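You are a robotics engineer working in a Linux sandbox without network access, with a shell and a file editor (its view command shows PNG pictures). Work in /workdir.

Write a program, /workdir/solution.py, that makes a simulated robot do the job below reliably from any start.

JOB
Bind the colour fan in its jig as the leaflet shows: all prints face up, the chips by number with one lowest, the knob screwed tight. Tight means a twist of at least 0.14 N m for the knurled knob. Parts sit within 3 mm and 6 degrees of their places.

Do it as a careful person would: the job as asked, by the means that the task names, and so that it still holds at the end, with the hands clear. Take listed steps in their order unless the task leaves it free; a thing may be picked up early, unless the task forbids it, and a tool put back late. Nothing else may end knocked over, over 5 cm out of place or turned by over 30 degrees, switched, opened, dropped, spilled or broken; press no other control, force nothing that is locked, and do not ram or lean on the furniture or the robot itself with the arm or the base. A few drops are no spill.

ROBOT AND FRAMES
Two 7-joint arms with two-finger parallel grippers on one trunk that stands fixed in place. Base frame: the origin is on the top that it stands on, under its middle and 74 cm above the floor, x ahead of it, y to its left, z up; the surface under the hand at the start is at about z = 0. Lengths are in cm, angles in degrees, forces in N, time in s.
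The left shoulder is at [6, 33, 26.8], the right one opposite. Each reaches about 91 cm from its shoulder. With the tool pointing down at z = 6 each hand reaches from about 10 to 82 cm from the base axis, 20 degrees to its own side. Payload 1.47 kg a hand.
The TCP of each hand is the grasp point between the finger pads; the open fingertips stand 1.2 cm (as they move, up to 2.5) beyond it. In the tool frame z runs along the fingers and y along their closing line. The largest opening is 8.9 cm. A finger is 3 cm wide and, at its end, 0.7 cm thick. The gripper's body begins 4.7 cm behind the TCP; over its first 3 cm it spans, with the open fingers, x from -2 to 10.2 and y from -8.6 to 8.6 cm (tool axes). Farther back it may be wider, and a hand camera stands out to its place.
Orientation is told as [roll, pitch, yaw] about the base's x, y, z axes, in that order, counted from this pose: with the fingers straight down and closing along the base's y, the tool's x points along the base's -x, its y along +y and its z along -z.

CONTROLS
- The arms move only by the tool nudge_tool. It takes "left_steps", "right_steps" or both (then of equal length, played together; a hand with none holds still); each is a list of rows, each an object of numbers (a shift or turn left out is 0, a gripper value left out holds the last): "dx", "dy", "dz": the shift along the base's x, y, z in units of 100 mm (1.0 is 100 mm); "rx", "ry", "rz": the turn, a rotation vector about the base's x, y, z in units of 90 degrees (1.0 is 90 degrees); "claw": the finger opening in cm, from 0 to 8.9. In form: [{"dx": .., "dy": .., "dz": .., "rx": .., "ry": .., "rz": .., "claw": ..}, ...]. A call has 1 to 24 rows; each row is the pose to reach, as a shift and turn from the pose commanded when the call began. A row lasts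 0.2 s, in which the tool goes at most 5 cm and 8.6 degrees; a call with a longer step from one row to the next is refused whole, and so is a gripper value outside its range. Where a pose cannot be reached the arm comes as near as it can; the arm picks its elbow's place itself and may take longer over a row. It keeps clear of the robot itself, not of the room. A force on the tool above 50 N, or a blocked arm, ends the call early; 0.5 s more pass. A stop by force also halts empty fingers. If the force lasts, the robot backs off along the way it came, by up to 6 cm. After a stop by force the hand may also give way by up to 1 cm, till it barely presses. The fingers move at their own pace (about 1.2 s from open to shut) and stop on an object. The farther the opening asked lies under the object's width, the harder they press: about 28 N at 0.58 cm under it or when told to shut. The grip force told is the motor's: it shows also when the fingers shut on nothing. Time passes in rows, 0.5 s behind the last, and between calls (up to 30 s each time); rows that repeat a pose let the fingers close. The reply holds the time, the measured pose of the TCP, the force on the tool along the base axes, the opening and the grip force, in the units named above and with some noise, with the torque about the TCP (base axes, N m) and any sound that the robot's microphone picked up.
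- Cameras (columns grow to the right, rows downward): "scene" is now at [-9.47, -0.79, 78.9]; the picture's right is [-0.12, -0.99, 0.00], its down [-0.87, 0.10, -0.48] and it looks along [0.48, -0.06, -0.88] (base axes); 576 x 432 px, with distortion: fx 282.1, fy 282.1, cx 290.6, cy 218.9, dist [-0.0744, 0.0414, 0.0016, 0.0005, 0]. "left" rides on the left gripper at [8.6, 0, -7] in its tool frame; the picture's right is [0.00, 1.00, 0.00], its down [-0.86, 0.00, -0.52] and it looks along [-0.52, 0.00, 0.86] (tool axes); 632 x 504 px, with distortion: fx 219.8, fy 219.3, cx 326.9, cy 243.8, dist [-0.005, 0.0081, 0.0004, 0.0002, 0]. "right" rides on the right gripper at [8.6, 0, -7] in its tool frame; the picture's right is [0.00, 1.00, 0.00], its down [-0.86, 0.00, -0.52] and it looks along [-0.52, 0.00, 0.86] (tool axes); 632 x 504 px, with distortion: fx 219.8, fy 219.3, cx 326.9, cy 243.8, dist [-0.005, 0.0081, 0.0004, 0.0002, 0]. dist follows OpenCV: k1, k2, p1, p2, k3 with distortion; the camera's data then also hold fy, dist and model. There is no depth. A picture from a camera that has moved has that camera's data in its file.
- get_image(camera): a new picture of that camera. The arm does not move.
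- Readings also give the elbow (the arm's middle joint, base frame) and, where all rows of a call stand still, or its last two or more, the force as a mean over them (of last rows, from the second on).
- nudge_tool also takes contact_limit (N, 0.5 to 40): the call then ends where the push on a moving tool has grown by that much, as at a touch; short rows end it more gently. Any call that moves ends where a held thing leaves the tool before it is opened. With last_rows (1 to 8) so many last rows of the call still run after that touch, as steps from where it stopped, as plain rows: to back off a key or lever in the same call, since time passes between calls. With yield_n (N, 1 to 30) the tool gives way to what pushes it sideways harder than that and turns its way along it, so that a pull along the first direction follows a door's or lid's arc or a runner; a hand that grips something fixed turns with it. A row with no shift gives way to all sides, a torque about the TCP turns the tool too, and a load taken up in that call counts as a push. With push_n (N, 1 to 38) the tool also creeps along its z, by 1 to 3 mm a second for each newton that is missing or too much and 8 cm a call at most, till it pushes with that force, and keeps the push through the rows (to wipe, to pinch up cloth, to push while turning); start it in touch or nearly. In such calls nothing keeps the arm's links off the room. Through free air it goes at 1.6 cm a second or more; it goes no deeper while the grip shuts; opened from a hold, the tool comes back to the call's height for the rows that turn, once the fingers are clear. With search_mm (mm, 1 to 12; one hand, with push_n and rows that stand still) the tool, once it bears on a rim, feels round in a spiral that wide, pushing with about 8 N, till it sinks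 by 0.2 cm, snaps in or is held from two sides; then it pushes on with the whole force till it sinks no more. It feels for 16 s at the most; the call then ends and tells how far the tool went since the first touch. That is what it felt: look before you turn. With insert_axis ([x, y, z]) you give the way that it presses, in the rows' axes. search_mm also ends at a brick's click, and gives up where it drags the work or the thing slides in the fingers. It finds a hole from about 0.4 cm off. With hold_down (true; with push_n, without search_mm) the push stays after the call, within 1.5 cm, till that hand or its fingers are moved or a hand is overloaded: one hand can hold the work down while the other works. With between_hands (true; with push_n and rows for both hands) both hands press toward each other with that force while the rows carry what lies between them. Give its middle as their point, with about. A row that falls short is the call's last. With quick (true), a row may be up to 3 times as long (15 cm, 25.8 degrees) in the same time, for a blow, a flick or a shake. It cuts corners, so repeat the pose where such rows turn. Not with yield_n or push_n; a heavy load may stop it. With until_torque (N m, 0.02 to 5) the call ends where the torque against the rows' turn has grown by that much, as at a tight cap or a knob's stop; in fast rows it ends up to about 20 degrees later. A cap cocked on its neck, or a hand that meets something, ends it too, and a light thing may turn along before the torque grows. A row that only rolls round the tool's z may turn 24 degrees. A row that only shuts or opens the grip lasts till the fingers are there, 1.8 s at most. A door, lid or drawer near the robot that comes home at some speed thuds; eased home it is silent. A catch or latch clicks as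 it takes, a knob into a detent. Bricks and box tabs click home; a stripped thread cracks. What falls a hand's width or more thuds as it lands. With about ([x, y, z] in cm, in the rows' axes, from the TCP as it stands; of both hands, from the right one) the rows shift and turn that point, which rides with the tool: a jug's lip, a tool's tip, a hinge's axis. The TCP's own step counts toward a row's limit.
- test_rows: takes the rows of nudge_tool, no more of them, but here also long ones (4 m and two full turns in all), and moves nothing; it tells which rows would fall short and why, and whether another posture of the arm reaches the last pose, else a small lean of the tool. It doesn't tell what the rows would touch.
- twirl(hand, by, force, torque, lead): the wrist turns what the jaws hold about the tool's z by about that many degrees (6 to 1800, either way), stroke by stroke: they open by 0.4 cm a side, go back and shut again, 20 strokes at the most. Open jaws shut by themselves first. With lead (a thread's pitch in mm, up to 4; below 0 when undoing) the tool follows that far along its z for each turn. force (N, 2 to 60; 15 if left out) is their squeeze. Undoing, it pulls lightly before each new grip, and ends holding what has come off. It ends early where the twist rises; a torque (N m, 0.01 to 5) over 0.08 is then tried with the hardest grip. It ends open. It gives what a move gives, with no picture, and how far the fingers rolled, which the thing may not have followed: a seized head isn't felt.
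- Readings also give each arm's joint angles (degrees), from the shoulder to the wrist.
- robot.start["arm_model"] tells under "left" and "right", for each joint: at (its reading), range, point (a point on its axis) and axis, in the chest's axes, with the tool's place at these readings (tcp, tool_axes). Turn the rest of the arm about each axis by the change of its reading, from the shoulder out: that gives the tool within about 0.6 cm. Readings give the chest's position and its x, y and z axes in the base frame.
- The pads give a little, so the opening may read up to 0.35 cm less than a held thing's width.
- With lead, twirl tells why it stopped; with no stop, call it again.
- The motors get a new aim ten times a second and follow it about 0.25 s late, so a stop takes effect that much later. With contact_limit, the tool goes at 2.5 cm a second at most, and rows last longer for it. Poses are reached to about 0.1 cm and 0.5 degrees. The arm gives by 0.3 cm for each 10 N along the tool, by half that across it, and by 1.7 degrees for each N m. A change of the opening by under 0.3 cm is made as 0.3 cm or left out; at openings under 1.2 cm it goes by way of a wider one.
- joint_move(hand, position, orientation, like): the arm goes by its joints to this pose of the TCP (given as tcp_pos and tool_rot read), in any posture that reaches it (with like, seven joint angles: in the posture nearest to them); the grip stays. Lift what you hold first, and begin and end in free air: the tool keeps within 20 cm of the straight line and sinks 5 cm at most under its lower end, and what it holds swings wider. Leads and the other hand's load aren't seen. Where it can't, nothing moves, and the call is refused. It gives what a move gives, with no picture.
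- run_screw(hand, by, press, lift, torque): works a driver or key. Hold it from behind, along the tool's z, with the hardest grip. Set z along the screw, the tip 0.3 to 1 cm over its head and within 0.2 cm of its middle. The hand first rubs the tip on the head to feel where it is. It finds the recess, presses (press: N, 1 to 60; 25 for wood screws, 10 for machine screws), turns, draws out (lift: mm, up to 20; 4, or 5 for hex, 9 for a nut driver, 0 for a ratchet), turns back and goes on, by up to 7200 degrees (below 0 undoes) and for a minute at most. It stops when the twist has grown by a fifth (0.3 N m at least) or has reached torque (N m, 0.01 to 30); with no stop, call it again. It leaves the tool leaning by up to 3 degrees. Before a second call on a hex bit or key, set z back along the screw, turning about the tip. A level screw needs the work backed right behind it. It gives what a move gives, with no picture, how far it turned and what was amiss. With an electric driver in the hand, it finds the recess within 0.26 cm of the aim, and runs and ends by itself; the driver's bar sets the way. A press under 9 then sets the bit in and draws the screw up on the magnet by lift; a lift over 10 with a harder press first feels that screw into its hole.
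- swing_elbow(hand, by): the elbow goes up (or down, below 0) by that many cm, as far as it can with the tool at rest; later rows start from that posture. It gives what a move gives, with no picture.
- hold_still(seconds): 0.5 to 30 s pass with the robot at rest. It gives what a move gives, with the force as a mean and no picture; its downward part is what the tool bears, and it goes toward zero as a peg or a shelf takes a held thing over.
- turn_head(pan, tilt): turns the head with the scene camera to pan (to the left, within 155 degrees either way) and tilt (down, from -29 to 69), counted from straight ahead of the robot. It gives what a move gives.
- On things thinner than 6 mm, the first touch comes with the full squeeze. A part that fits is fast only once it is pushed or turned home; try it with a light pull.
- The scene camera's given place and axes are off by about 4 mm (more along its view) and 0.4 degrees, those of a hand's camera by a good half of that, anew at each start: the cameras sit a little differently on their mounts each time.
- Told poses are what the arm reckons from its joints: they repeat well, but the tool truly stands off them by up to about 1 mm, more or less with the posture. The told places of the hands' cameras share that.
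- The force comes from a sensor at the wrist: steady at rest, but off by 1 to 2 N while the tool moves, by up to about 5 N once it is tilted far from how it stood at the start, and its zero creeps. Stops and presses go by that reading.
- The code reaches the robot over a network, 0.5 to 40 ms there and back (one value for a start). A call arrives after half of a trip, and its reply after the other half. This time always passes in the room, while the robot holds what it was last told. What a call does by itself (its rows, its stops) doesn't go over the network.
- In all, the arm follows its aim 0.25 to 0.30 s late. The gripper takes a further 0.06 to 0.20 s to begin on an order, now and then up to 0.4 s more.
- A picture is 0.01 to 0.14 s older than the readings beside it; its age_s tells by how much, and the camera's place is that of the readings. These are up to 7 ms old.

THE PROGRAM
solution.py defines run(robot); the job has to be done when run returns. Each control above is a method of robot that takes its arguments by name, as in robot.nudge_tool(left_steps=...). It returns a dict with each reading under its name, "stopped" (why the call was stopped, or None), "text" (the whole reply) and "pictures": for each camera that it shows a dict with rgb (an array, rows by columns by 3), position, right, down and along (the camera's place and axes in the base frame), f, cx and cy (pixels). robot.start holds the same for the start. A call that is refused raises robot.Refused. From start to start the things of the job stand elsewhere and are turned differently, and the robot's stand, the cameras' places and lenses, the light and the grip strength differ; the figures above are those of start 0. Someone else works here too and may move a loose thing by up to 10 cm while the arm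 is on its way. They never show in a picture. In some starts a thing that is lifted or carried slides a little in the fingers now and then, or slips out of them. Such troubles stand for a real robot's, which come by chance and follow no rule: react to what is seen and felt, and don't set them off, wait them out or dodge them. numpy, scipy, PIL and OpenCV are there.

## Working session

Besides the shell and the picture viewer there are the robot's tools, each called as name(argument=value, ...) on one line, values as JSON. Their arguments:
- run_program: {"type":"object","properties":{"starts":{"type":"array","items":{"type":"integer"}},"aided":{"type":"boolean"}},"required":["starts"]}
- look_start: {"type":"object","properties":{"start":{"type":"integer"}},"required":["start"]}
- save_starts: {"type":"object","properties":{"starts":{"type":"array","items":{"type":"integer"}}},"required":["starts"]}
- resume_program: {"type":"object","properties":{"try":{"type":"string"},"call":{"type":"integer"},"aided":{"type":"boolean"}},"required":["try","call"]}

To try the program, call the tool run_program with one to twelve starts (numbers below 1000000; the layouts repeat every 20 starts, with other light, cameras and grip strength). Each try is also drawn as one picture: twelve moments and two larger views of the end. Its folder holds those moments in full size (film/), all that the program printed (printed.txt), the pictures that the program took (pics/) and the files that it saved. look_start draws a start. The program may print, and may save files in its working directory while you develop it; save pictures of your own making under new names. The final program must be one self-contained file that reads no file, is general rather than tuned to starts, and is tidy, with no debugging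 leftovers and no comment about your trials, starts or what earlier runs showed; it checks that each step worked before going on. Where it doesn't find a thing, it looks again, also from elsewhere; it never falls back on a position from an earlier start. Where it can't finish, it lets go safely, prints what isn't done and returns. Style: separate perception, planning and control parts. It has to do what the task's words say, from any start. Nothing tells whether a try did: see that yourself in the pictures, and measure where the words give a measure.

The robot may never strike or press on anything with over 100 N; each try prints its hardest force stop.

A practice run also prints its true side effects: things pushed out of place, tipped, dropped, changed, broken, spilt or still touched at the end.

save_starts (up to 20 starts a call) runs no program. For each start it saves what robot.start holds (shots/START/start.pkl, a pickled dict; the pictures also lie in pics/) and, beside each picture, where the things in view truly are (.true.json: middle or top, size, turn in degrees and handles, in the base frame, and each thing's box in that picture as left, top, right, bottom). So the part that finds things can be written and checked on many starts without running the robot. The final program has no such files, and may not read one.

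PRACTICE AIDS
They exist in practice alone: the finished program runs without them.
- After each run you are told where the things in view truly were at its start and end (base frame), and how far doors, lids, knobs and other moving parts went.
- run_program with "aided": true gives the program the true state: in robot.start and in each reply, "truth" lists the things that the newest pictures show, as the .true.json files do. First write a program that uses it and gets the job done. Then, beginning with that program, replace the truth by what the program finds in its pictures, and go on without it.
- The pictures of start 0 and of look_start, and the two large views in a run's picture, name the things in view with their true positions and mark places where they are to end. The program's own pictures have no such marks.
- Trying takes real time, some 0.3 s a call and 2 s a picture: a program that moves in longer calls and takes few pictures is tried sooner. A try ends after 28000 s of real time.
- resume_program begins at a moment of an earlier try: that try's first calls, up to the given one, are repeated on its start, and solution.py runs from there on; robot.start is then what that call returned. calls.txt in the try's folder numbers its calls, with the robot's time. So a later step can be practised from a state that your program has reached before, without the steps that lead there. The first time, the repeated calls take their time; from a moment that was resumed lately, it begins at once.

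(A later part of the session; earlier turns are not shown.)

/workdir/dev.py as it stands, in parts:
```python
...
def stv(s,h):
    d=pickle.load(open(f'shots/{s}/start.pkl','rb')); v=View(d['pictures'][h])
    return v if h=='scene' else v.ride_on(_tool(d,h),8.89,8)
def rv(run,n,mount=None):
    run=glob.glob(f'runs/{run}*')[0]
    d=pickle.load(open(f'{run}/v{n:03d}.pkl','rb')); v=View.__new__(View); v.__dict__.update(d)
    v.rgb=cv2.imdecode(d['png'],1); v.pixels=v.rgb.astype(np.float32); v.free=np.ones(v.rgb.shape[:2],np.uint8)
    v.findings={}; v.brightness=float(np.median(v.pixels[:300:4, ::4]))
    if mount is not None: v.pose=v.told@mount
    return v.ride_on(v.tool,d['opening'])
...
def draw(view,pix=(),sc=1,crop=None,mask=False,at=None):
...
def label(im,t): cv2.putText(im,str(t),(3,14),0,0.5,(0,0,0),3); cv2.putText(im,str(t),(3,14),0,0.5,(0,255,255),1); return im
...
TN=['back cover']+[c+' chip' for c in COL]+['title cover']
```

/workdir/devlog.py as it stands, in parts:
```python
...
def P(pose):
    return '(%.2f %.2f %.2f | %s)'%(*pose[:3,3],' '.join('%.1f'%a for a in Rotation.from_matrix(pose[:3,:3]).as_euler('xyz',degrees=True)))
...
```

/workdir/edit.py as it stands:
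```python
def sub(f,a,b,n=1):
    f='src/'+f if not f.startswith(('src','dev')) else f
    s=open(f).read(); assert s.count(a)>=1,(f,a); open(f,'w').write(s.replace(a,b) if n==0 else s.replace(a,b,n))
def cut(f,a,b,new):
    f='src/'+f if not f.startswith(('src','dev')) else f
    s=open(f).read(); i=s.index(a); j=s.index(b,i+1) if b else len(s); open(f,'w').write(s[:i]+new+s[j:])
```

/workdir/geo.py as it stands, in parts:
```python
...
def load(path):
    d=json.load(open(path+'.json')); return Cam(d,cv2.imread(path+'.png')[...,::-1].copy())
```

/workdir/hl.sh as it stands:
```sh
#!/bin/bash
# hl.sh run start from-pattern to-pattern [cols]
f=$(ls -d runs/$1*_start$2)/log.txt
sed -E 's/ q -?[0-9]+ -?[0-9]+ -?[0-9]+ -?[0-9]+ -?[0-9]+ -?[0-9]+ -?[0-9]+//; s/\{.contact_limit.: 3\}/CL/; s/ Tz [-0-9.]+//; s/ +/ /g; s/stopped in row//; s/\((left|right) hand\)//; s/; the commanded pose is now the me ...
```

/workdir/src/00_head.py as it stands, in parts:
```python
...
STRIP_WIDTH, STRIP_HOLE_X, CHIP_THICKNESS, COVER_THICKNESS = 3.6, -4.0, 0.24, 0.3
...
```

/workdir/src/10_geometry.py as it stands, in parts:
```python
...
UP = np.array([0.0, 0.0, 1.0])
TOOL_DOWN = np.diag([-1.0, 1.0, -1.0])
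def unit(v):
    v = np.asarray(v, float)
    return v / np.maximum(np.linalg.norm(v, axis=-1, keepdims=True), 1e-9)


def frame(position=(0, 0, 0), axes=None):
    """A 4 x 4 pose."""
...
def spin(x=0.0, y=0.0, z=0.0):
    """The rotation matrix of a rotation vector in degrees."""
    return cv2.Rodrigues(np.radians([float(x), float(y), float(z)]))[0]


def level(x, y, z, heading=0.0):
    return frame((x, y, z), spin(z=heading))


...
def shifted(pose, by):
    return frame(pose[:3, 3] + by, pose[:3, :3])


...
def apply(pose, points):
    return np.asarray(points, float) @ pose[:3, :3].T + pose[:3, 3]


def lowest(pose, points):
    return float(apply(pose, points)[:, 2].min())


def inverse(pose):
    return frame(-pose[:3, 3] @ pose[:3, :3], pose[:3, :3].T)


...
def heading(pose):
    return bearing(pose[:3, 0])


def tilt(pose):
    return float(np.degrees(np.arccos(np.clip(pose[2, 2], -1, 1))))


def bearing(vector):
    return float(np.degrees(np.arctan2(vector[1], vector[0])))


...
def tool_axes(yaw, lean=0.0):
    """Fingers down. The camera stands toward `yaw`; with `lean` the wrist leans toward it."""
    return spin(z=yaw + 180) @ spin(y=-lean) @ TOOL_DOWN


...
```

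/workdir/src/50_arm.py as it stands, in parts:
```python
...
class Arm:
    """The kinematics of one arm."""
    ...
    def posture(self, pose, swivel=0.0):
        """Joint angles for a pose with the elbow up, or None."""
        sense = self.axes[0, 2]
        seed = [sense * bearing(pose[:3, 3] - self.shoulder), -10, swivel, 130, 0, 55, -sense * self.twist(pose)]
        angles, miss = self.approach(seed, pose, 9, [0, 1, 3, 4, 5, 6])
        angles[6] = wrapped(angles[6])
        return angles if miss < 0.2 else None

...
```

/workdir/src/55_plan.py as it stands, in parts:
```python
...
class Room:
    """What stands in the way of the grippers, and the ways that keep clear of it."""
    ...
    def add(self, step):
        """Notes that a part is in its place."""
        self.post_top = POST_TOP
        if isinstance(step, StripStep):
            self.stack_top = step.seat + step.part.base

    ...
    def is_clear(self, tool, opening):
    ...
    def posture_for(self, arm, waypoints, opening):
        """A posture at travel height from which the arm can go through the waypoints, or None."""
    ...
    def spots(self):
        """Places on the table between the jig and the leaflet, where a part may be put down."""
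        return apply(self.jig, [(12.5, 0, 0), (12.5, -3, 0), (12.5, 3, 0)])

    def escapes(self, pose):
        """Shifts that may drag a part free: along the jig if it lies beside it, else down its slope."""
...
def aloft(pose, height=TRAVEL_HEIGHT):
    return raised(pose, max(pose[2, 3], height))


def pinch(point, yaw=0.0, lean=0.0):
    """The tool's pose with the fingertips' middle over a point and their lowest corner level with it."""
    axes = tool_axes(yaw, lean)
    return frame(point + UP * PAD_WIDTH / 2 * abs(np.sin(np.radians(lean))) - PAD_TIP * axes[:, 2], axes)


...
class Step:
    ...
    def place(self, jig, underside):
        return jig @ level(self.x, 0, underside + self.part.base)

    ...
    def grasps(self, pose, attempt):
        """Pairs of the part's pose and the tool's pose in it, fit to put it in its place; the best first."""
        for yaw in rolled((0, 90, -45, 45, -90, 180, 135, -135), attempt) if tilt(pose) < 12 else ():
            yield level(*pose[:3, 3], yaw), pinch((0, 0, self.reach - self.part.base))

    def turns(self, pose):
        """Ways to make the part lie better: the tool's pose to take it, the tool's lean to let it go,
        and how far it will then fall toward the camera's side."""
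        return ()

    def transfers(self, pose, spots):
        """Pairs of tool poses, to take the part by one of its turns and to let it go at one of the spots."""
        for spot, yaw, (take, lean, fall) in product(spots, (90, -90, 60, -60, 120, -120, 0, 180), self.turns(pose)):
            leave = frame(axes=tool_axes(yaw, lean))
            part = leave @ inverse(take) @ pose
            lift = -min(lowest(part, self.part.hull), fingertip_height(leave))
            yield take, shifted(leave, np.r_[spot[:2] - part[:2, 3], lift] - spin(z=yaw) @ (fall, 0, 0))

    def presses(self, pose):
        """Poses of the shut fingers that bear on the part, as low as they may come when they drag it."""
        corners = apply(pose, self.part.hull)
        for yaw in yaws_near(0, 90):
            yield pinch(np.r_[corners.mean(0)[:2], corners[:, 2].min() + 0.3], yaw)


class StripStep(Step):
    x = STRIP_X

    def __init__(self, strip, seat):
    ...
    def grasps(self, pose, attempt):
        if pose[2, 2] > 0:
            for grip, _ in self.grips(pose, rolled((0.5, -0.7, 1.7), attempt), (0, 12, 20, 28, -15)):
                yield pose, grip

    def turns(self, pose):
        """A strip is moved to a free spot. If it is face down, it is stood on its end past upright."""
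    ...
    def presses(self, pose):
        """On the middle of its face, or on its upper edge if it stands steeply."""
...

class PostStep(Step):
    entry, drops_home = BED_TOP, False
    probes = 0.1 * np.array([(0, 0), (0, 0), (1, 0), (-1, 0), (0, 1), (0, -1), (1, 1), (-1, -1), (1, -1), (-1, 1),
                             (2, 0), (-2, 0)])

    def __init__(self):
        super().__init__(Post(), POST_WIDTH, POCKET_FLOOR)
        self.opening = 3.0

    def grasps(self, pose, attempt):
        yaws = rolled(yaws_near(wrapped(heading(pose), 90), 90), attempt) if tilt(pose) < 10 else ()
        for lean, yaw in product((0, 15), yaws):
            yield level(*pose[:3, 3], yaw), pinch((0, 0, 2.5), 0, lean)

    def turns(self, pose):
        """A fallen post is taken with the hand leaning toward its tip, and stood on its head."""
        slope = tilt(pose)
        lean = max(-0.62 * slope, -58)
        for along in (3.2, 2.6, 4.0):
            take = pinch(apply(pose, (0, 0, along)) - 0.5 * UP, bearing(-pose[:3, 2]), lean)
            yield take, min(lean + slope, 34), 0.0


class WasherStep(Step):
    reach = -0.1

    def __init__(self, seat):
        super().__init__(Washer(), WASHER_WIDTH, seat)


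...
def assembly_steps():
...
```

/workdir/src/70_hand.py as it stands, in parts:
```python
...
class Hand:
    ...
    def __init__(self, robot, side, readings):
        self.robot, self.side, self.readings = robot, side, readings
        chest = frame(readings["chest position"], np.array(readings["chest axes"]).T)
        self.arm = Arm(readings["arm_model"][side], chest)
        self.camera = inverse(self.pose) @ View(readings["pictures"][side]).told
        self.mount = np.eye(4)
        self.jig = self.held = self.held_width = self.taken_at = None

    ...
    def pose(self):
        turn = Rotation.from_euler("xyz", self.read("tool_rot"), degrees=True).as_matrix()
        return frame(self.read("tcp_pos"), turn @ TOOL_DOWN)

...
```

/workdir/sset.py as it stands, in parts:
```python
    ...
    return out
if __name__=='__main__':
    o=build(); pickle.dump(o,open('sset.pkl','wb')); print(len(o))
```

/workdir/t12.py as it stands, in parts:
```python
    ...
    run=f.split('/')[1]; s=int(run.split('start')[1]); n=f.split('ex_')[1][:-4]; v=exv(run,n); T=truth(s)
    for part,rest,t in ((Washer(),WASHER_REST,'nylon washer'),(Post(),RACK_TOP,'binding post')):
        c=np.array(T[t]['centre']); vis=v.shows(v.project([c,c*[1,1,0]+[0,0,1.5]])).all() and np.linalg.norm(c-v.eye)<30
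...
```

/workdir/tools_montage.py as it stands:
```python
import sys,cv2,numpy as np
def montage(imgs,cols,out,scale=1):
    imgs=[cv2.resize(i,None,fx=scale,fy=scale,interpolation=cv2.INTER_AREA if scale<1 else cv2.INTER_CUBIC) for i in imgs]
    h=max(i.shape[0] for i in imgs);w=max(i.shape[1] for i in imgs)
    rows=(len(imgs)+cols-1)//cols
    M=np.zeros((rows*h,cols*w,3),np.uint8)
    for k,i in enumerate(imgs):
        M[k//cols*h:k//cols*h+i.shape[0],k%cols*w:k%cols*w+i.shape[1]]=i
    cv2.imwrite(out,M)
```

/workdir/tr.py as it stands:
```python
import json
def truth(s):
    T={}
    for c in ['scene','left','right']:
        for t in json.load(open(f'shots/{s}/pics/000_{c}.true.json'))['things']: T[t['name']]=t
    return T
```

```bash
cd /workdir; cat > t20.py <<'E'
from dev import *
JY={0:-6,1:4,2:-6,3:4,4:-6,5:-1,6:-1,7:4,8:-1,9:-6,10:-1,11:4,12:-6,13:9,14:4,15:-1,16:-1,17:-1,18:9,19:-1}
JX=[31,26,26,31,31,31,26,31,26,31,26,31,26,31,26,26,26,31,26,26]
steps=assembly_steps()
def can(R,arm,step,pose,take,leave):
    if not (R.is_clear(take, step.opening) and R.is_clear(leave, step.opening)): return False
    way=R.way(arm,take,leave,apply(inverse(take)@pose,step.part.hull),step.opening)
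    return R.posture_for(arm,[take,*way],step.opening) is not None
def hands(A,J,p):
    aside=p[1]-J[1,3]; h=(A['left'],A['right']) if aside>4 else (A['right'],A['left'])
    return h if abs(aside)<12 else h[:1]
def putin(R,A,step,pose):
    for k,(arm,(variant,grip)) in enumerate(product(hands(A,R.jig,pose[:3,3]),step.grasps(pose,0))):
        if can(R,arm,step,variant,variant@grip,step.place(R.jig,step.seat+0.6)@grip): return k
    return 'X'
def turn(R,A,step,pose):
    for k,((take,leave),arm) in enumerate(product(step.transfers(pose,R.spots()),hands(A,R.jig,pose[:3,3]))):
        if can(R,arm,step,pose,take,leave): return k,take,leave
    return 'X',None,None
def drag(R,A,step,pose):
    for k,(press,shift,arm) in enumerate(product(step.presses(pose),R.escapes(pose),hands(A,R.jig,pose[:3,3]))):
        if R.posture_for(arm,[press,shifted(press,shift/2),shifted(press,shift)],0.0) is not None: return k,press,shift
    return 'X',None,None
def setup(s):
    d=pickle.load(open(f'shots/{s}/start.pkl','rb')); chest=frame(d['chest position'],np.array(d['chest axes']).T)
    return {h:Arm(d['arm_model'][h],chest) for h in('left','right')},Room(level(JX[s],JY[s],0))
if __name__=='__main__':
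  for s in range(20):
    A,R=setup(s); T=truth(s); out=[]; t0=time.time()
    for n,step in zip(['binding post']+TN+['nylon washer'],steps):
        if n in T:
            t=T[n]; C=level(*t['centre'][:2],1.2 if 'post' in n else 2.3 if 'washer' in n else 2+step.part.base,t['yaw']+90)
            out.append(putin(R,A,step,C))
        R.add(step)
    park=[R.posture_for(A[h],[frame((JX[s]+3,JY[s]+31*sd,16),tool_axes(0))],8.9) is not None for h,sd in(('left',1),('right',-1))]
    kt=[]
    for K in (frame((JX[s]+20.4,JY[s]-31.6,1.2),spin(z=8)@spin(y=90)),frame((JX[s]+12,JY[s]-37,1.2),spin(x=90)),frame((JX[s]+20,JY[s]-25,0.675),spin(x=180)),frame((JX[s]+12.5,JY[s],1.2),spin(x=-90))):
        kt.append(turn(R,A,steps[-1],K)[0])
    print(s,*out,park,kt,'%.1f'%(time.time()-t0))
E
python3 t20.py
```

```text
0 0 0 0 0 0 0 1 0 0 0 0 0 0 0 0 0 [True, True] [0, 0, 3, 0] 1.0
1 0 0 0 1 0 0 1 1 0 0 1 0 1 0 1 0 [True, True] [0, 1, 3, 0] 1.4
2 0 0 1 0 0 0 2 1 0 1 0 0 1 0 2 0 [True, True] [0, 0, 3, 0] 1.4
3 0 0 0 0 0 0 1 0 0 0 0 0 1 0 0 0 [True, True] [0, 0, 3, 0] 1.0
4 0 0 0 0 0 0 1 0 0 0 0 0 1 0 0 0 [True, True] [0, 0, 3, 0] 1.0
5 0 0 0 0 0 0 1 0 0 0 0 0 1 0 0 0 [True, True] [0, 0, 3, 0] 1.2
6 0 0 1 1 0 0 1 1 0 0 0 0 1 0 1 0 [True, True] [0, 0, 3, 0] 1.6
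7 0 0 0 0 0 0 0 2 0 0 0 0 0 0 1 0 [True, True] [0, 0, 3, 0] 1.6
8 0 0 1 0 0 0 1 1 0 0 0 0 1 0 1 0 [True, True] [0, 0, 3, 0] 1.6
9 0 0 1 0 0 0 0 0 0 1 0 0 0 0 1 0 [True, True] [0, 0, 3, 0] 1.8
10 0 0 1 1 0 0 1 2 0 0 0 0 1 0 2 0 [True, True] [0, 0, 3, 0] 2.0
11 0 0 0 0 0 0 1 0 0 0 0 0 1 0 0 0 [True, True] [0, 0, 3, 0] 1.4
12 0 0 1 0 0 0 1 1 0 1 0 0 1 0 2 0 [True, True] [0, 0, 3, 0] 1.7
13 0 0 0 1 0 0 1 1 0 0 0 0 1 0 0 0 [True, True] [0, 0, 3, 0] 1.5
14 0 0 1 1 0 0 1 2 0 0 1 0 1 0 2 0 [True, True] [0, 1, 3, 0] 2.0
15 0 0 1 0 0 0 1 1 0 0 0 0 1 0 1 0 [True, True] [0, 0, 3, 0] 1.6
16 0 0 1 0 0 0 2 1 0 0 0 0 1 0 1 0 [True, True] [0, 0, 3, 0] 2.1
17 0 0 1 0 0 0 1 1 0 0 0 0 1 0 1 0 [True, True] [0, 0, 3, 0] 1.9
18 0 0 0 2 0 0 2 1 0 0 2 0 2 0 0 0 [True, True] [0, 0, 3, 0] 1.5
19 0 0 1 0 0 0 1 2 0 0 0 0 1 0 2 0 [True, True] [0, 0, 3, 0] 1.8
```

```bash
cd /workdir; cat > t37.py <<'E'
from t20 import *
for s in (0,1,13,18):
    A,R=setup(s); J=R.jig; t0=time.time()
    st=steps[0]
    print(s,'post',[turn(R,A,st,J@frame((x,y,0.8),spin(z=a)@spin(y=94)))[0] for x,y in((-4,-12),(-4,10),(5,-20),(-10,0),(12,25)) for a in (0,90,180,270)],'%.1f'%(time.time()-t0)); t0=time.time()
    for k in range(8): R.add(steps[k])
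    st=steps[8]
    print(s,'flip',[turn(R,A,st,J@frame((x,y,0.0),spin(z=a)@spin(x=180)))[0] for x,y in((-2,-12),(-2,12),(5,-20),(12.5,0),(12,25)) for a in (0,90,180,45)],'%.1f'%(time.time()-t0)); t0=time.time()
    print(s,'flat',[(putin(R,A,st,p),turn(R,A,st,p)[0],drag(R,A,st,p)[0]) for x,y,z in((0,-4,1.24),(0,4.5,1.24),(0,-8,.24),(12.5,0,.24),(-11,0,0.24)) for a in (0,180) for p in [J@level(x,y,z,a)]],'%.1f'%(time.time()-t0)); t0=time.time()
    print(s,'lean',[(putin(R,A,st,p),turn(R,A,st,p)[0],drag(R,A,st,p)[0]) for y,z,r in((-2.9,2.7,63),(2.9,2.7,-63),(-3.3,2.2,35),(3.3,2.2,-35),(-6.5,.7,15)) for p in [J@frame((0,y,z),spin(x=r))]],'%.1f'%(time.time()-t0))
E
python3 t37.py
```

```text
0 post ['X', 3, 'X', 'X', 0, 7, 'X', 'X', 'X', 'X', 'X', 0, 'X', 6, 'X', 'X', 'X', 'X', 'X', 0] 20.5
0 flip [2, 2, 2, 2, 2, 0, 2, 0, 2, 1, 2, 2, 6, 2, 4, 4, 2, 1, 2, 1] 3.3
0 flat [('X', 'X', 2), ('X', 'X', 2), ('X', 'X', 0), ('X', 'X', 0), ('X', 'X', 0), ('X', 'X', 0), (4, 2, 2), (0, 0, 2), (0, 0, 2), (4, 2, 2)] 9.8
0 lean [('X', 'X', 'X'), ('X', 'X', 'X'), ('X', 'X', 22), ('X', 'X', 22), ('X', 'X', 20)] 1.6
1 post [0, 3, 'X', 'X', 0, 'X', 'X', 'X', 'X', 'X', 'X', 'X', 'X', 6, 'X', 'X', 'X', 'X', 'X', 0] 15.9
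1 flip [2, 2, 2, 2, 2, 2, 2, 0, 2, 1, 2, 2, 6, 1, 4, 4, 2, 1, 5, 2] 4.1
1 flat [('X', 'X', 2), ('X', 'X', 2), ('X', 'X', 0), ('X', 'X', 0), ('X', 'X', 0), ('X', 'X', 0), (4, 2, 2), (0, 0, 2), (0, 0, 14), (15, 6, 20)] 9.1
1 lean [('X', 'X', 'X'), ('X', 'X', 'X'), ('X', 'X', 22), ('X', 'X', 22), ('X', 'X', 20)] 0.3
13 post [0, 3, 'X', 'X', 0, 'X', 1, 'X', 'X', 'X', 'X', 0, 'X', 'X', 'X', 6, 'X', 'X', 'X', 0] 15.5
13 flip [2, 2, 2, 2, 2, 2, 3, 2, 2, 2, 2, 2, 6, 1, 4, 4, 2, 1, 4, 1] 3.4
13 flat [('X', 'X', 2), ('X', 'X', 2), ('X', 'X', 0), ('X', 'X', 0), ('X', 'X', 0), ('X', 'X', 0), (4, 2, 2), (0, 0, 2), (0, 0, 2), (0, 0, 2)] 8.4
13 lean [('X', 'X', 82), ('X', 'X', 62), ('X', 'X', 22), ('X', 'X', 2), ('X', 'X', 20)] 0.2
18 post [0, 3, 'X', 'X', 0, 'X', 7, 'X', 'X', 'X', 'X', 'X', 'X', 'X', 'X', 'X', 'X', 'X', 'X', 0] 12.2
18 flip [2, 2, 2, 2, 2, 2, 3, 2, 2, 2, 2, 2, 6, 1, 4, 4, 2, 1, 5, 2] 3.1
18 flat [('X', 'X', 2), ('X', 'X', 2), ('X', 'X', 0), ('X', 'X', 0), ('X', 'X', 0), ('X', 'X', 0), (4, 2, 2), (0, 0, 2), (0, 0, 2), (5, 6, 2)] 9.8
18 lean [('X', 'X', 82), ('X', 'X', 62), ('X', 'X', 22), ('X', 'X', 2), ('X', 'X', 20)] 0.2
```

```bash
cd /workdir; ls runs | tr '\n' ' '; ./hl.sh 019 4 "===== post" "===== back" 200; ./hl.sh 019 4 "===== washer" "===== knob" 200; cat t35.py; cat sset.py | head -40
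```

```text
002_start1 003_start0 004_start0 005_start1 005_start10 005_start12 005_start16 005_start17 005_start3 005_start6 005_start7 005_start9 006_start0 006_start16 006_start18 008_start0 009_start0 010_start0 011_start0 012_start0 013_start0 014_start0 015_start0 015_start3 016_start1 016_start2 016_start6 016_start7 017_start1 018_start13 018_start26 018_start37 018_start9 019_start10 019_start11 019_start26 019_start4 019_start5 019_start8 ========= post
locate post 13 (26.75 21.65 1.20 | 0.0 0.0 -2.7) 0.12
locate post 7 (37.44 -31.32 1.20 | 0.0 0.0 83.1) 0.82
 #43 r joint t 53.1 37.54 -31.3 13.99 | -0.1 -0.1 -114.9 F 0.1 -0.2 0.1 gap 8.89 0.0 
 #44 r nudge t 54.1 37.28 -31.36 12.23 | -0.2 0.0 -115.0 F 0.1 0.0 0.2 gap 8.89 0.0 
 #45 look right v014 
 #46 r nudge t 55.1 37.35 -31.36 14.03 | 0.1 0.1 -115.1 F 0.1 -0.1 0.1 gap 8.89 0.2 
 #47 r joint t 58.6 37.44 -31.33 13.96 | 0.0 0.0 105.0 F 0.0 0.0 -0.1 gap 8.89 0.1 
 #48 r nudge t 59.6 37.45 -31.27 12.29 | 0.0 0.0 105.0 F 0.1 0.1 0.2 gap 8.89 0.1 
 #49 look right v015 
 #50 r nudge t 60.5 37.43 -31.32 13.99 | 0.0 0.0 105.0 F 0.1 -0.2 0.1 gap 8.89 0.1 
 #51 r joint t 62.7 37.44 -31.31 13.94 | 0.0 0.1 175.1 F 0.1 -0.1 0.0 gap 8.89 0.0 
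 #52 r nudge t 63.6 37.48 -31.3 12.28 | 0.0 0.0 175.0 F 0.1 -0.1 0.1 gap 8.89 0.1 
 #53 look right v016 
confirm post (37.44 -31.32 1.20 | 0.0 0.0 83.1) -> (37.38 -31.42 1.20 | 0.0 0.0 82.1) 0.79
 #54 r nudge t 65.6 37.48 -31.3 12.27 | 0.0 0.0 175.0 F 0.1 -0.1 0.1 gap 2.99 0.0 
 #55 r nudge t 66.6 37.43 -31.33 13.96 | 0.0 0.1 175.0 F 0.2 0.1 -0.1 gap 2.99 0.1 
 #56 r nudge t 67.6 37.33 -31.4 10.73 | -0.2 -0.3 172.1 F 0.2 -0.1 0.0 gap 2.99 0.0 
 #57 look right v017 
confirm post (37.38 -31.42 1.20 | 0.0 0.0 -7.9) -> (37.40 -31.41 1.20 | 0.0 0.0 -7.0) 0.74
 #58 r nudge t 68.6 37.43 -31.46 7.8 | 0.0 -0.1 173.1 F 0.0 -0.1 0.0 gap 2.99 0.1 
 #59 r nudge CL t 71.2 37.37 -31.38 6.18 | 0.0 -0.1 173.1 F 0.1 -0.1 0.1 gap 2.99 0.0 
 #60 r nudge t 72.2 37.47 -31.45 6.18 | 0.1 0.4 172.5 F 0.2 -0.1 -0.1 gap 2.99 0.1 
 #61 r nudge t 73.7 37.46 -31.45 6.18 | 0.1 0.4 172.5 F 0.1 0.0 -0.1 gap 0.81 28.1 
 #62 r nudge t 76.9 26.66 -5.95 7.62 | 0.1 0.4 179.8 F 0.1 0.1 -0.2 gap 0.81 27.8 
 #63 look right v018 
gauge (0.01 -0.02 0.00 | -0.1 -0.3 -0.8) 0.95
 #64 r nudge t 77.9 26.79 -6.02 7.29 | -0.1 -0.1 -179.7 F 0.0 0.1 -0.1 gap 0.81 27.5 
 #65 r nudge CL t 80.6 26.79 -6.0 6.49 | -0.1 -0.1 -179.7 F 0.3 0.0 -0.1 gap 0.81 28.3 STOP  10 : TOUCH 
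insert underside 1.51 short 0.01 (0.03 0.01 1.51 | 0.1 0.2 -0.1)
 #66 r nudge t 81.9 26.79 -6.0 6.49 | -0.1 -0.1 -179.7 F 0.1 0.1 0.0 gap 2.96 0.0 
 #67 r nudge t 83.1 26.7 -6.03 10.49 | -0.1 -0.1 -179.7 F 0.2 0.2 0.0 gap 2.96 0.1 
 #68 look right v019 
check (0.04 0.03 -0.00 | 0.1 -0.2 0.2) 0.66
========= washer
locate washer 89 (8.89 27.10 2.30 | 0.0 0.0 0.0) 0.0
locate washer 80 (40.76 -32.06 2.30 | 0.0 0.0 0.0) 1.0
 #397 r nudge t 561.0 31.07 -6.03 14.01 | -0.4 0.9 -179.7 F 0.1 0.2 -0.2 gap 5.12 0.1 
 #398 r joint t 563.8 40.77 -32.08 13.99 | 0.1 0.0 -115.1 F 0.0 0.5 -0.1 gap 5.12 0.0 
 #399 r nudge t 565.0 40.74 -32.07 10.29 | 0.1 0.0 -115.1 F -0.1 0.1 -0.1 gap 5.12 0.1 
 #400 look right v093 
 #401 r nudge t 566.2 40.74 -32.07 14.06 | 0.2 0.0 -115.1 F 0.0 0.2 -0.2 gap 5.12 0.1 
 #402 r joint t 569.7 40.78 -32.0 14.02 | 0.1 -0.1 105.2 F -0.1 0.2 -0.1 gap 5.12 0.1 
 #403 r nudge t 570.8 40.73 -32.12 10.26 | -0.1 0.1 104.8 F -0.1 0.2 0.1 gap 5.12 0.1 
 #404 look right v094 
 #405 r nudge t 572.0 40.73 -32.11 14.03 | -0.2 0.1 104.7 F -0.1 0.0 -0.1 gap 5.12 0.1 
 #406 r joint t 574.2 40.78 -32.05 13.98 | -0.1 0.1 174.8 F -0.2 0.2 0.0 gap 5.12 0.0 
 #407 r nudge t 575.4 40.75 -32.07 10.32 | -0.1 -0.1 175.4 F -0.1 0.1 -0.2 gap 5.12 0.0 
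 #408 look right v095 
confirm washer (40.76 -32.06 2.30 | 0.0 0.0 0.0) -> (40.69 -32.12 2.30 | 0.0 0.0 0.0) 0.98
 #409 r nudge t 576.8 40.75 -32.06 10.33 | -0.1 -0.1 175.4 F -0.1 0.2 -0.1 gap 3.72 0.0 
 #410 r nudge t 578.0 40.7 -32.08 13.96 | -0.1 -0.1 175.4 F -0.1 0.2 -0.2 gap 3.72 0.0 
 #411 r joint t 578.9 40.7 -32.1 14.02 | -0.1 -0.1 -179.8 F 0.0 0.1 0.0 gap 3.72 0.0 
 #412 r nudge t 580.0 40.69 -32.13 8.77 | 0.1 0.0 179.6 F 0.2 0.2 0.2 gap 3.72 0.1 
 #413 look right v096 
confirm washer (40.69 -32.12 2.30 | 0.0 0.0 0.0) -> (40.67 -32.08 2.30 | 0.0 0.0 0.0) 1.0
 #414 r nudge t 581.0 40.65 -32.05 5.91 | 0.1 0.0 -179.9 F -0.1 0.2 0.0 gap 3.72 0.1 
 #415 r nudge CL t 583.6 40.68 -32.1 4.19 | 0.1 0.0 -179.9 F -0.1 0.3 0.0 gap 3.72 0.2 
 #416 r nudge t 584.6 40.69 -32.13 4.33 | -0.3 0.2 -179.9 F 0.0 0.1 0.0 gap 3.72 0.1 
 #417 r nudge t 586.1 40.69 -32.13 4.33 | -0.4 0.2 -179.9 F 0.0 0.3 0.1 gap 2.21 18.2 
 #418 r nudge t 589.5 26.7 -6.03 9.96 | -0.3 0.2 -180.0 F 0.1 0.3 -0.1 gap 2.21 18.3 
 #419 look right v097 
gauge (-0.02 -0.00 0.01 | -0.0 0.4 -0.0) 0.77
 #420 r nudge t 590.5 26.57 -6.0 9.86 | -0.3 0.2 -179.9 F -0.2 0.2 -0.1 gap 2.21 18.5 
 #421 r nudge CL t 594.4 26.75 -6.0 8.42 | -0.3 0.2 -180.0 F 0.0 0.1 0.2 gap 2.21 18.4 STOP  16 : TOUCH 
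insert underside 6.0 short 0.33 (0.05 0.03 6.40 | -0.1 0.4 -0.2)
 #422 r nudge t 595.3 26.76 -6.0 9.13 | -0.3 0.2 -180.0 F 0.0 0.2 -0.2 gap 2.21 18.0 
 #423 r nudge t 596.3 26.68 -6.12 10.02 | -0.6 0.9 -179.5 F -0.1 0.2 0.0 gap 2.21 18.4 
 #424 look right v098 
gauge (0.04 -0.01 0.01 | -0.0 0.5 -0.0) 0.73
 #425 r nudge t 597.3 26.62 -5.97 9.79 | -0.4 1.3 -179.9 F 0.1 0.1 0.1 gap 2.21 18.2 
 #426 r nudge CL t 601.1 26.61 -6.02 8.13 | -0.4 1.3 -179.9 F -0.1 0.3 0.1 gap 2.21 18.6 
insert underside 5.71 short 0.02 (-0.01 0.01 6.11 | -0.1 -0.2 -0.1)
 #427 r nudge t 602.4 26.61 -6.02 8.13 | -0.4 1.3 -179.9 F -0.2 0.3 -0.1 gap 3.72 0.1 
 #428 r nudge t 603.4 26.66 -6.08 10.52 | -0.5 1.4 -180.0 F -0.2 0.4 0.2 gap 3.72 0.1 
 #429 look right v099 
check (0.00 0.02 0.02 | -0.0 0.2 -0.0) 0.69
from dev import *
D=pickle.load(open('sset.pkl','rb')); S=Strip.in_order()
rows=[]; cache={}
for run,n,k,p,q in D:
    if (run,n) not in cache: cache={(run,n):rv(run,n)}
    v=cache[run,n]
    body=v.colours(apply(p,box(np.arange(-3,1.6,0.5),(-1.1,-0.4,0.4,1.1) if k<13 else (-1.4,-1.2),(0,))))
    lab=v.colours(apply(p,box(np.arange(3.2,4.9,0.3),(-1.2,1.2),(0,))))
    if len(body)<12 or len(lab)<6: continue
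    o=np.argsort(body.min(1)); b=np.median(body[o[:len(o)//3]],0)
    lk=[c.likeness(v,p,1) for c in S[1:13]] if 1<=k<=12 else None
    rows.append((run,n,k,b,np.median(lab,0),np.linalg.norm(p[:3,3]-v.eye),lk,v.brightness))
pickle.dump(rows,open('t35.pkl','wb'))
for k in range(14):
    R=[r for r in rows if r[2]==k]
    ratio=np.array([r[3]/r[4] for r in R]); b=np.array([r[3] for r in R]); l=np.array([r[4] for r in R])
    s=f'{TN[k]:12s} n={len(R)} body{np.median(b,0).round()} lab{np.median(l,0).round()} ratio p5{np.percentile(ratio,5,0)} p50{np.median(ratio,0)} p95{np.percentile(ratio,95,0)}'
    if R[0][6]:
        lead=np.array([r[6][k-1]-max(np.delete(r[6],k-1)) for r in R]); s+=f' lead p2 {np.percentile(lead,2):.2f} p20 {np.percentile(lead,20):.2f} p50 {np.median(lead):.2f}'
    print(s)
"""data set: (run, view number, strip index, fitted pose) for strips still on their racks"""
from dev import *
import re
S=Strip.in_order()
def build():
    out=[]
    for f in sorted(glob.glob('runs/01[4-9]_start*/log.txt')+glob.glob('runs/02*_start*/log.txt')):
        run=f.split('/')[1]; s=int(run.split('start')[1])
        if s>39: continue
        T={t['name']:t for g in glob.glob(f'shots/{s}/pics/*.true.json') for t in json.load(open(g))['things']}
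        step=-1; calib=set()
        for l in open(f):
            if l.startswith('====='): step+=1
            if l.startswith('CALIB'): calib.add(l.split()[1])
            m=re.search(r'look (\w+) v(\d+)',l)
            if not m or m[1] not in calib: continue
            n=int(m[2])
            if n%2 and step>1: continue
            v=rv(run,n)
            for k in range(max(step,0),14):
                t=T.get(TN[k])
                if not t: continue
                pose=level(t['centre'][0],t['centre'][1],2+S[k].thickness,t['yaw']+90)
                px=v.project(apply(pose,Strip.corners))
                if v.shows(px).sum()<3 or np.linalg.norm(pose[:3,3]-v.eye)>45: continue
                p,q=fit_pose([v],S[k].outline,pose,(0.1,0.1,0,0,0,0.7),tries=2)
                if q>0.6: out.append((run,n,k,p,q))
    return out
if __name__=='__main__':
    o=build(); pickle.dump(o,open('sset.pkl','wb')); print(len(o))
```

View /workdir/start0/pics/000_scene.png

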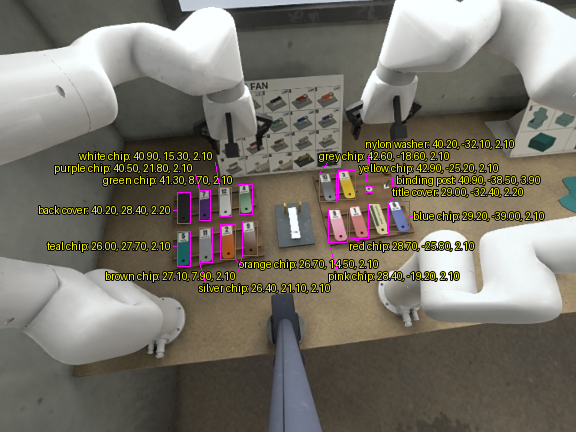

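```bash
cd /workdir; python3 - <<'E'
from dev import *
ims=[label(draw(rv('019_start11',n)),n) for n in (1,12,63,64)]
cv2.imwrite('v/a.png',np.vstack([np.hstack(ims[:2]),np.hstack(ims[2:])]))
for s in (0,1,2,13):
    T=truth(s); print(s,[(n[:6],round(t['centre'][0]),round(t['centre'][1],1)) for n,t in T.items()])
E
```

```text
0 [('bindin', 41, -38.5), ('back c', 40, 28.4), ('red ch', 29, -25.8), ('orange', 27, 14.5), ('yellow', 43, -25.2), ('green ', 41, 8.7), ('teal c', 26, 27.7), ('blue c', 29, -39.0), ('purple', 40, 21.8), ('pink c', 28, -19.2), ('brown ', 27, 7.9), ('grey c', 43, -18.6), ('silver', 26, 21.1), ('white ', 41, 15.3), ('title ', 29, -32.4), ('nylon ', 40, -32.1)]
1 [('bindin', 36, -28.5), ('back c', 38, 40.8), ('red ch', 24, -15.4), ('orange', 23, 28.2), ('yellow', 39, -15.3), ('green ', 37, 21.0), ('teal c', 24, 41.4), ('blue c', 24, -28.6), ('purple', 38, 34.2), ('pink c', 24, -8.8), ('brown ', 23, 21.6), ('grey c', 39, -8.7), ('silver', 24, 34.8), ('white ', 38, 27.6), ('title ', 24, -22.0), ('nylon ', 36, -22.1)]
2 [('bindin', 31, -38.7), ('back c', 34, 28.5), ('red ch', 24, -27.3), ('orange', 20, 16.1), ('yellow', 38, -29.0), ('green ', 34, 8.8), ('teal c', 20, 29.3), ('blue c', 22, -40.4), ('purple', 34, 22.0), ('pink c', 24, -20.7), ('brown ', 19, 9.5), ('grey c', 39, -22.4), ('silver', 20, 22.7), ('white ', 34, 15.4), ('title ', 23, -33.9), ('nylon ', 34, -35.4)]
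13 [('bindin', 39, -23.9), ('back c', 40, 41.6), ('red ch', 27, -11.0), ('orange', 26, 27.6), ('yellow', 41, -10.6), ('green ', 41, 21.9), ('teal c', 25, 40.8), ('blue c', 27, -24.2), ('purple', 40, 35.1), ('pink c', 26, -4.4), ('brown ', 26, 21.0), ('grey c', 41, -4.0), ('silver', 26, 34.2), ('white ', 40, 28.5), ('title ', 27, -17.6), ('nylon ', 38, -17.5)]
```

View /workdir/v/a.png

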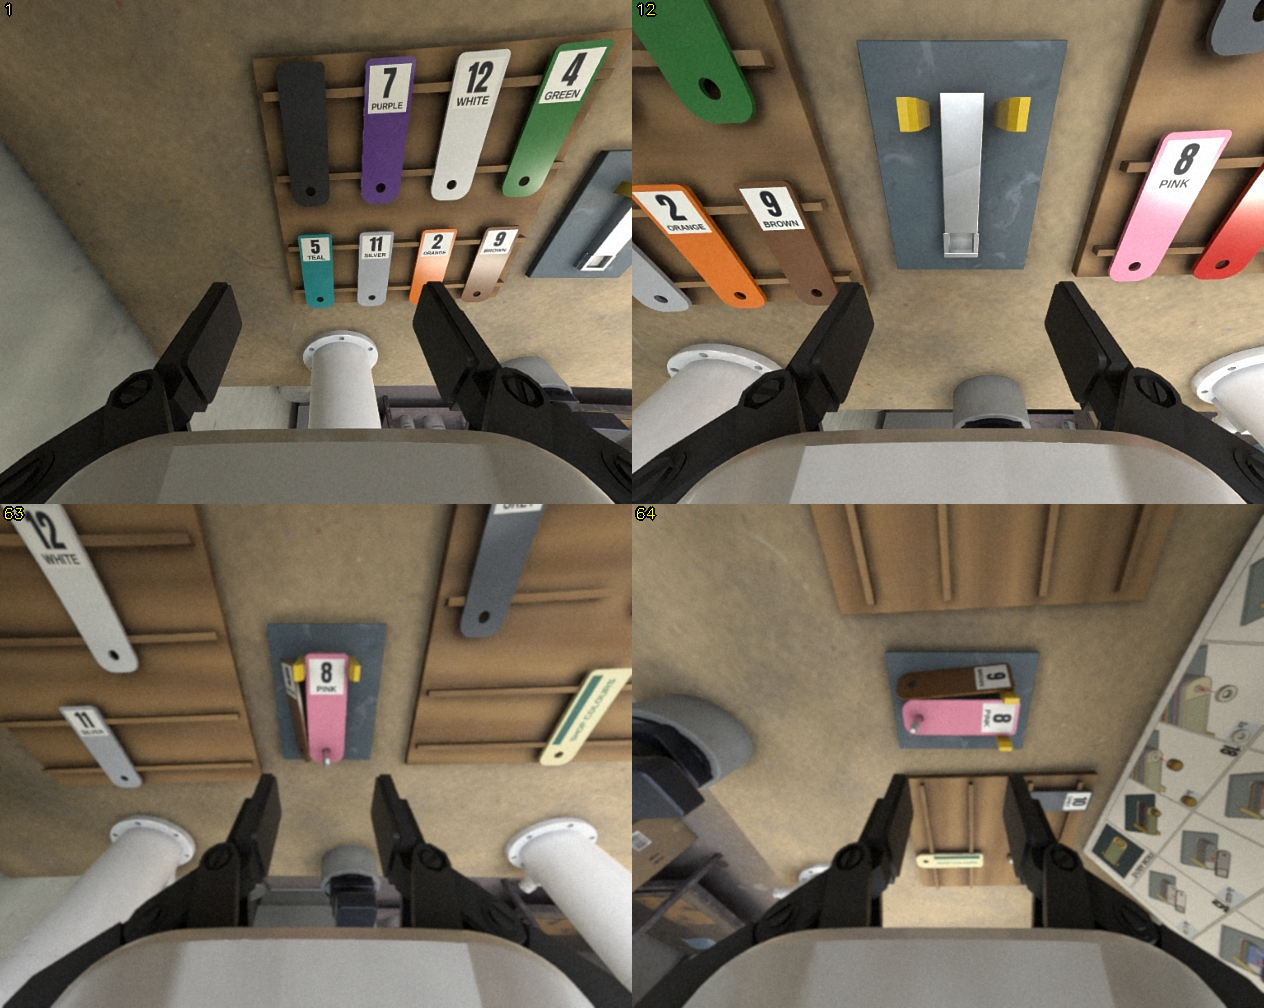

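```bash
cd /workdir; python3 - <<'E'
from edit import *
cut('55_plan.py','''    def turns(self, pose):
        """A fallen post''','class WasherStep','''    def turns(self, pose):
        """A fallen post is taken with the hand leaning toward its tip, and stood on its head."""
        slope, tip = tilt(pose), bearing(pose[:3, 2])
        for along in (3.4, 2.8, 4.0):
            point = apply(pose, (0, 0, along)) - 0.5 * UP
            yield pinch(point, tip, 23), max(23 - slope, -64), 0.0
            yield pinch(point, tip + 180, -0.6 * slope), min(0.4 * slope, 34), 0.0


''')
E
cat > t37.py <<'E'
from t20 import *
def ln(t): return round(tilt(t@frame(axes=TOOL_DOWN))*np.sign(t[2,0]*-1))
for s in (0,1,13,18):
    A,R=setup(s); J=R.jig; t0=time.time()
    st=steps[0]
    print(s,'post',[turn(R,A,st,J@frame((x,y,z),spin(z=a)@spin(y=94)))[0] for x,y,z in((-4,-12,2),(-4,7.5,0.8),(5,-20,2),(-10,0,.8),(12,25,2),(0,4,1.8)) for a in (0,90,180,270)],'%.1f'%(time.time()-t0)); t0=time.time()
    for k in range(8): R.add(steps[k])
    st=steps[8]
    r=[turn(R,A,st,J@frame((x,y,z),spin(z=a)@spin(x=180))) for x,y,z in((-2,-14,2),(-2,14,2),(5,-20,2),(12.5,0,0),(12,25,2)) for a in (0,90,180,45)]
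    print(s,'flip',[(k,ln(a),ln(b)) if a is not None else k for k,a,b in r],'%.1f'%(time.time()-t0)); t0=time.time()
    if s<2:
      p=J@frame((0,-2.9,2.7),spin(x=63))
      for press in st.presses(p):
        print(P(inverse(J)@press),R.is_clear(press,0),[(R.is_clear(shifted(press,sh),0),R.posture_for(A['right'],[press,shifted(press,sh)],0) is not None) for sh in R.escapes(p)])
E
python3 t37.py
```

```text
0 post [0, 0, 'X', 1, 'X', 1, 'X', 'X', 0, 0, 'X', 1, 'X', 0, 'X', 13, 'X', 6, 'X', 1, 'X', 0, 'X', 'X'] 16.4
0 flip [(2, 0, 0), (1, -55, 55), (2, 0, 0), (2, 0, 0), (0, -55, 55), (0, -55, 55), (1, -55, 55), (0, -55, 55), (2, 0, 0), (1, -55, 55), (2, 0, 0), (2, 0, 0), (6, -20, -20), (2, -55, 55), (4, 0, 0), (4, 0, 0), (2, 0, 0), (1, -55, 55), (2, 0, 0), (1, -55, 55)] 3.6
(0.00 -2.90 3.73 | 180.0 0.0 90.0) False [(False, False), (False, False), (True, False), (False, False), (True, False)]
(0.00 -2.90 3.73 | -180.0 0.0 -90.0) False [(False, False), (False, False), (True, False), (False, False), (True, False)]
(0.00 -2.70 3.73 | 180.0 0.0 90.0) False [(False, False), (False, False), (True, False), (False, False), (True, False)]
(0.00 -2.70 3.73 | -180.0 0.0 -90.0) False [(False, False), (False, False), (True, False), (False, False), (True, False)]
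(0.00 -3.10 3.73 | 180.0 0.0 90.0) False [(False, False), (False, False), (True, False), (False, False), (True, False)]
(0.00 -3.10 3.73 | -180.0 0.0 -90.0) False [(False, False), (False, False), (True, False), (False, False), (True, False)]
(0.00 -2.50 3.73 | 180.0 0.0 90.0) False [(False, False), (False, False), (True, False), (False, False), (True, False)]
(0.00 -2.50 3.73 | -180.0 0.0 -90.0) False [(False, False), (False, False), (True, False), (False, False), (True, False)]
(0.00 -3.30 3.73 | 180.0 0.0 90.0) True [(False, False), (True, False), (True, False), (False, False), (True, False)]
(0.00 -3.30 3.73 | -180.0 0.0 -90.0) True [(False, False), (True, False), (True, False), (False, False), (True, False)]
(0.00 -2.30 3.73 | 180.0 0.0 90.0) False [(False, False), (False, False), (True, False), (False, False), (True, False)]
(0.00 -2.30 3.73 | -180.0 0.0 -90.0) False [(False, False), (False, False), (True, False), (False, False), (True, False)]
(0.00 -2.10 3.73 | 180.0 0.0 90.0) False [(False, False), (False, False), (True, False), (False, False), (True, False)]
(0.00 -2.10 3.73 | -180.0 0.0 -90.0) False [(False, False), (False, False), (True, False), (False, False), (True, False)]
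(0.00 -1.90 3.73 | 180.0 0.0 90.0) False [(False, False), (False, False), (True, False), (False, False), (True, False)]
(0.00 -1.90 3.73 | -180.0 0.0 -90.0) False [(False, False), (False, False), (True, False), (False, False), (True, False)]
(0.00 -1.70 3.73 | 180.0 0.0 90.0) False [(False, False), (False, False), (True, False), (False, False), (True, False)]
(0.00 -1.70 3.73 | -180.0 0.0 -90.0) False [(False, False), (False, False), (True, False), (False, False), (True, False)]
1 post [0, 0, 'X', 'X', 'X', 13, 'X', 'X', 0, 0, 'X', 1, 'X', 12, 'X', 'X', 'X', 0, 'X', 1, 'X', 1, 'X', 'X'] 16.8
1 flip [(0, -55, 55), (2, 0, 0), (1, -55, 55), (2, 0, 0), (0, -55, 55), (2, 0, 0), (1, -55, 55), (0, -55, 55), (2, 0, 0), (1, -55, 55), (2, 0, 0), (2, 0, 0), (6, -20, -20), (1, -55, 55), (4, 0, 0), (4, 0, 0), (2, 0, 0), (1, -55, 55), (5, 0, 0), (2, 0, 0)] 3.4
(0.00 -2.90 3.73 | 180.0 0.0 90.0) False [(False, False), (False, False), (True, False), (False, False), (True, False)]
(0.00 -2.90 3.73 | -180.0 0.0 -90.0) False [(False, False), (False, False), (True, False), (False, False), (True, False)]
(0.00 -2.70 3.73 | 180.0 0.0 90.0) False [(False, False), (False, False), (True, False), (False, False), (True, False)]
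(0.00 -2.70 3.73 | -180.0 0.0 -90.0) False [(False, False), (False, False), (True, False), (False, False), (True, False)]
(0.00 -3.10 3.73 | 180.0 0.0 90.0) False [(False, False), (False, False), (True, False), (False, False), (True, False)]
(0.00 -3.10 3.73 | -180.0 0.0 -90.0) False [(False, False), (False, False), (True, False), (False, False), (True, False)]
(0.00 -2.50 3.73 | 180.0 0.0 90.0) False [(False, False), (False, False), (True, False), (False, False), (True, False)]
(0.00 -2.50 3.73 | -180.0 0.0 -90.0) False [(False, False), (False, False), (True, False), (False, False), (True, False)]
(0.00 -3.30 3.73 | 180.0 0.0 90.0) False [(False, False), (True, False), (True, False), (False, False), (True, False)]
(0.00 -3.30 3.73 | -180.0 0.0 -90.0) False [(False, False), (False, False), (True, False), (False, False), (True, False)]
(0.00 -2.30 3.73 | 180.0 0.0 90.0) False [(False, False), (False, False), (True, False), (False, False), (True, False)]
(0.00 -2.30 3.73 | -180.0 0.0 -90.0) False [(False, False), (False, False), (True, False), (False, False), (True, False)]
(0.00 -2.10 3.73 | 180.0 0.0 90.0) False [(False, False), (False, False), (True, False), (False, False), (True, False)]
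(0.00 -2.10 3.73 | -180.0 0.0 -90.0) False [(False, False), (False, False), (True, False), (False, False), (True, False)]
(0.00 -1.90 3.73 | 180.0 0.0 90.0) False [(False, False), (False, False), (True, False), (False, False), (True, False)]
(0.00 -1.90 3.73 | -180.0 0.0 -90.0) False [(False, False), (False, False), (True, False), (False, False), (True, False)]
(0.00 -1.70 3.73 | 180.0 0.0 90.0) False [(False, False), (False, False), (True, False), (False, False), (True, False)]
(0.00 -1.70 3.73 | -180.0 0.0 -90.0) False [(False, False), (False, False), (True, False), (False, False), (True, False)]
13 post [0, 0, 'X', 1, 'X', 0, 1, 'X', 0, 0, 0, 1, 'X', 96, 'X', 13, 'X', 'X', 'X', 1, 'X', 0, 'X', 'X'] 13.0
13 flip [(2, 0, 0), (2, 0, 0), (2, 0, 0), (2, 0, 0), (0, -55, 55), (2, 0, 0), (1, -55, 55), (2, 0, 0), (2, 0, 0), (2, 0, 0), (2, 0, 0), (2, 0, 0), (6, -20, -20), (1, -55, 55), (4, 0, 0), (4, 0, 0), (2, 0, 0), (1, -55, 55), (4, 20, 20), (1, -55, 55)] 3.8
18 post [0, 7, 'X', 'X', 'X', 229, 1, 'X', 0, 0, 0, 1, 'X', 14, 'X', 'X', 'X', 0, 'X', 1, 'X', 1, 'X', 'X'] 15.4
18 flip [(2, 0, 0), (2, 0, 0), (2, 0, 0), (2, 0, 0), (0, -55, 55), (3, -20, -20), (1, -55, 55), (4, 20, 20), (2, 0, 0), (2, 0, 0), (2, 0, 0), (2, 0, 0), (6, -20, -20), (1, -55, 55), (4, 0, 0), (4, 0, 0), (2, 0, 0), (1, -55, 55), (2, 0, 0), (2, 0, 0)] 4.4
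```

```bash
cd /workdir; python3 - <<'E'
from edit import *
sub('55_plan.py','for spot, yaw, (take, lean, fall) in product(spots, (90, -90, 60, -60, 120, -120, 0, 180), self.turns(pose)):','for (take, lean, fall), spot, yaw in product(self.turns(pose), spots, (90, -90, 60, -60, 120, -120, 0, 180)):')
cut('55_plan.py','''    def presses(self, pose):
        """On the middle of its face''','class PostStep','''    def presses(self, pose):
        """On the middle of its face, or nearer to its upper edge the more steeply it stands."""
        across = unit(np.cross(UP, pose[:3, 0]))
        best = STRIP_WIDTH / 2 * pose[2, 1] * pose[:3, 1] @ across
        middle = np.r_[pose[:2, 3], lowest(pose, self.part.hull) + self.part.base]
        for aside, turn in product(sorted(np.arange(-1.2, 1.3, 0.3), key=lambda y: abs(y - best)), (90, -90, 0, 180)):
            yield pinch(middle + aside * across, heading(pose) + turn)


''')
E
cat > t38.py <<'E'
from t20 import *
A,R=setup(0); J=R.jig; st=steps[0]
p=J@frame((5,-20,2),spin(z=180)@spin(y=94)); arm=A['right']
for take,lean,f in list(st.turns(p))[:2]:
    q=arm.posture(aloft(take),0)
    print(P(take),R.is_clear(take,3),q, R.posture_for(arm,[take],3) is not None)
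print(arm.limits)
E
python3 t38.py
```

```text
(31.63 -26.00 4.15 | 180.0 23.0 180.0) True [  19.21  -59.54    0.    182.41  -12.67   35.96 -151.89] False
(30.53 -26.00 3.90 | 180.0 -56.4 -0.0) True None False
[[-175.  175.]
 [-116.  118.]
 [-175.  175.]
 [  -3.  181.]
 [-175.  175.]
 [ -95.  178.]
 [-175.  175.]]
```

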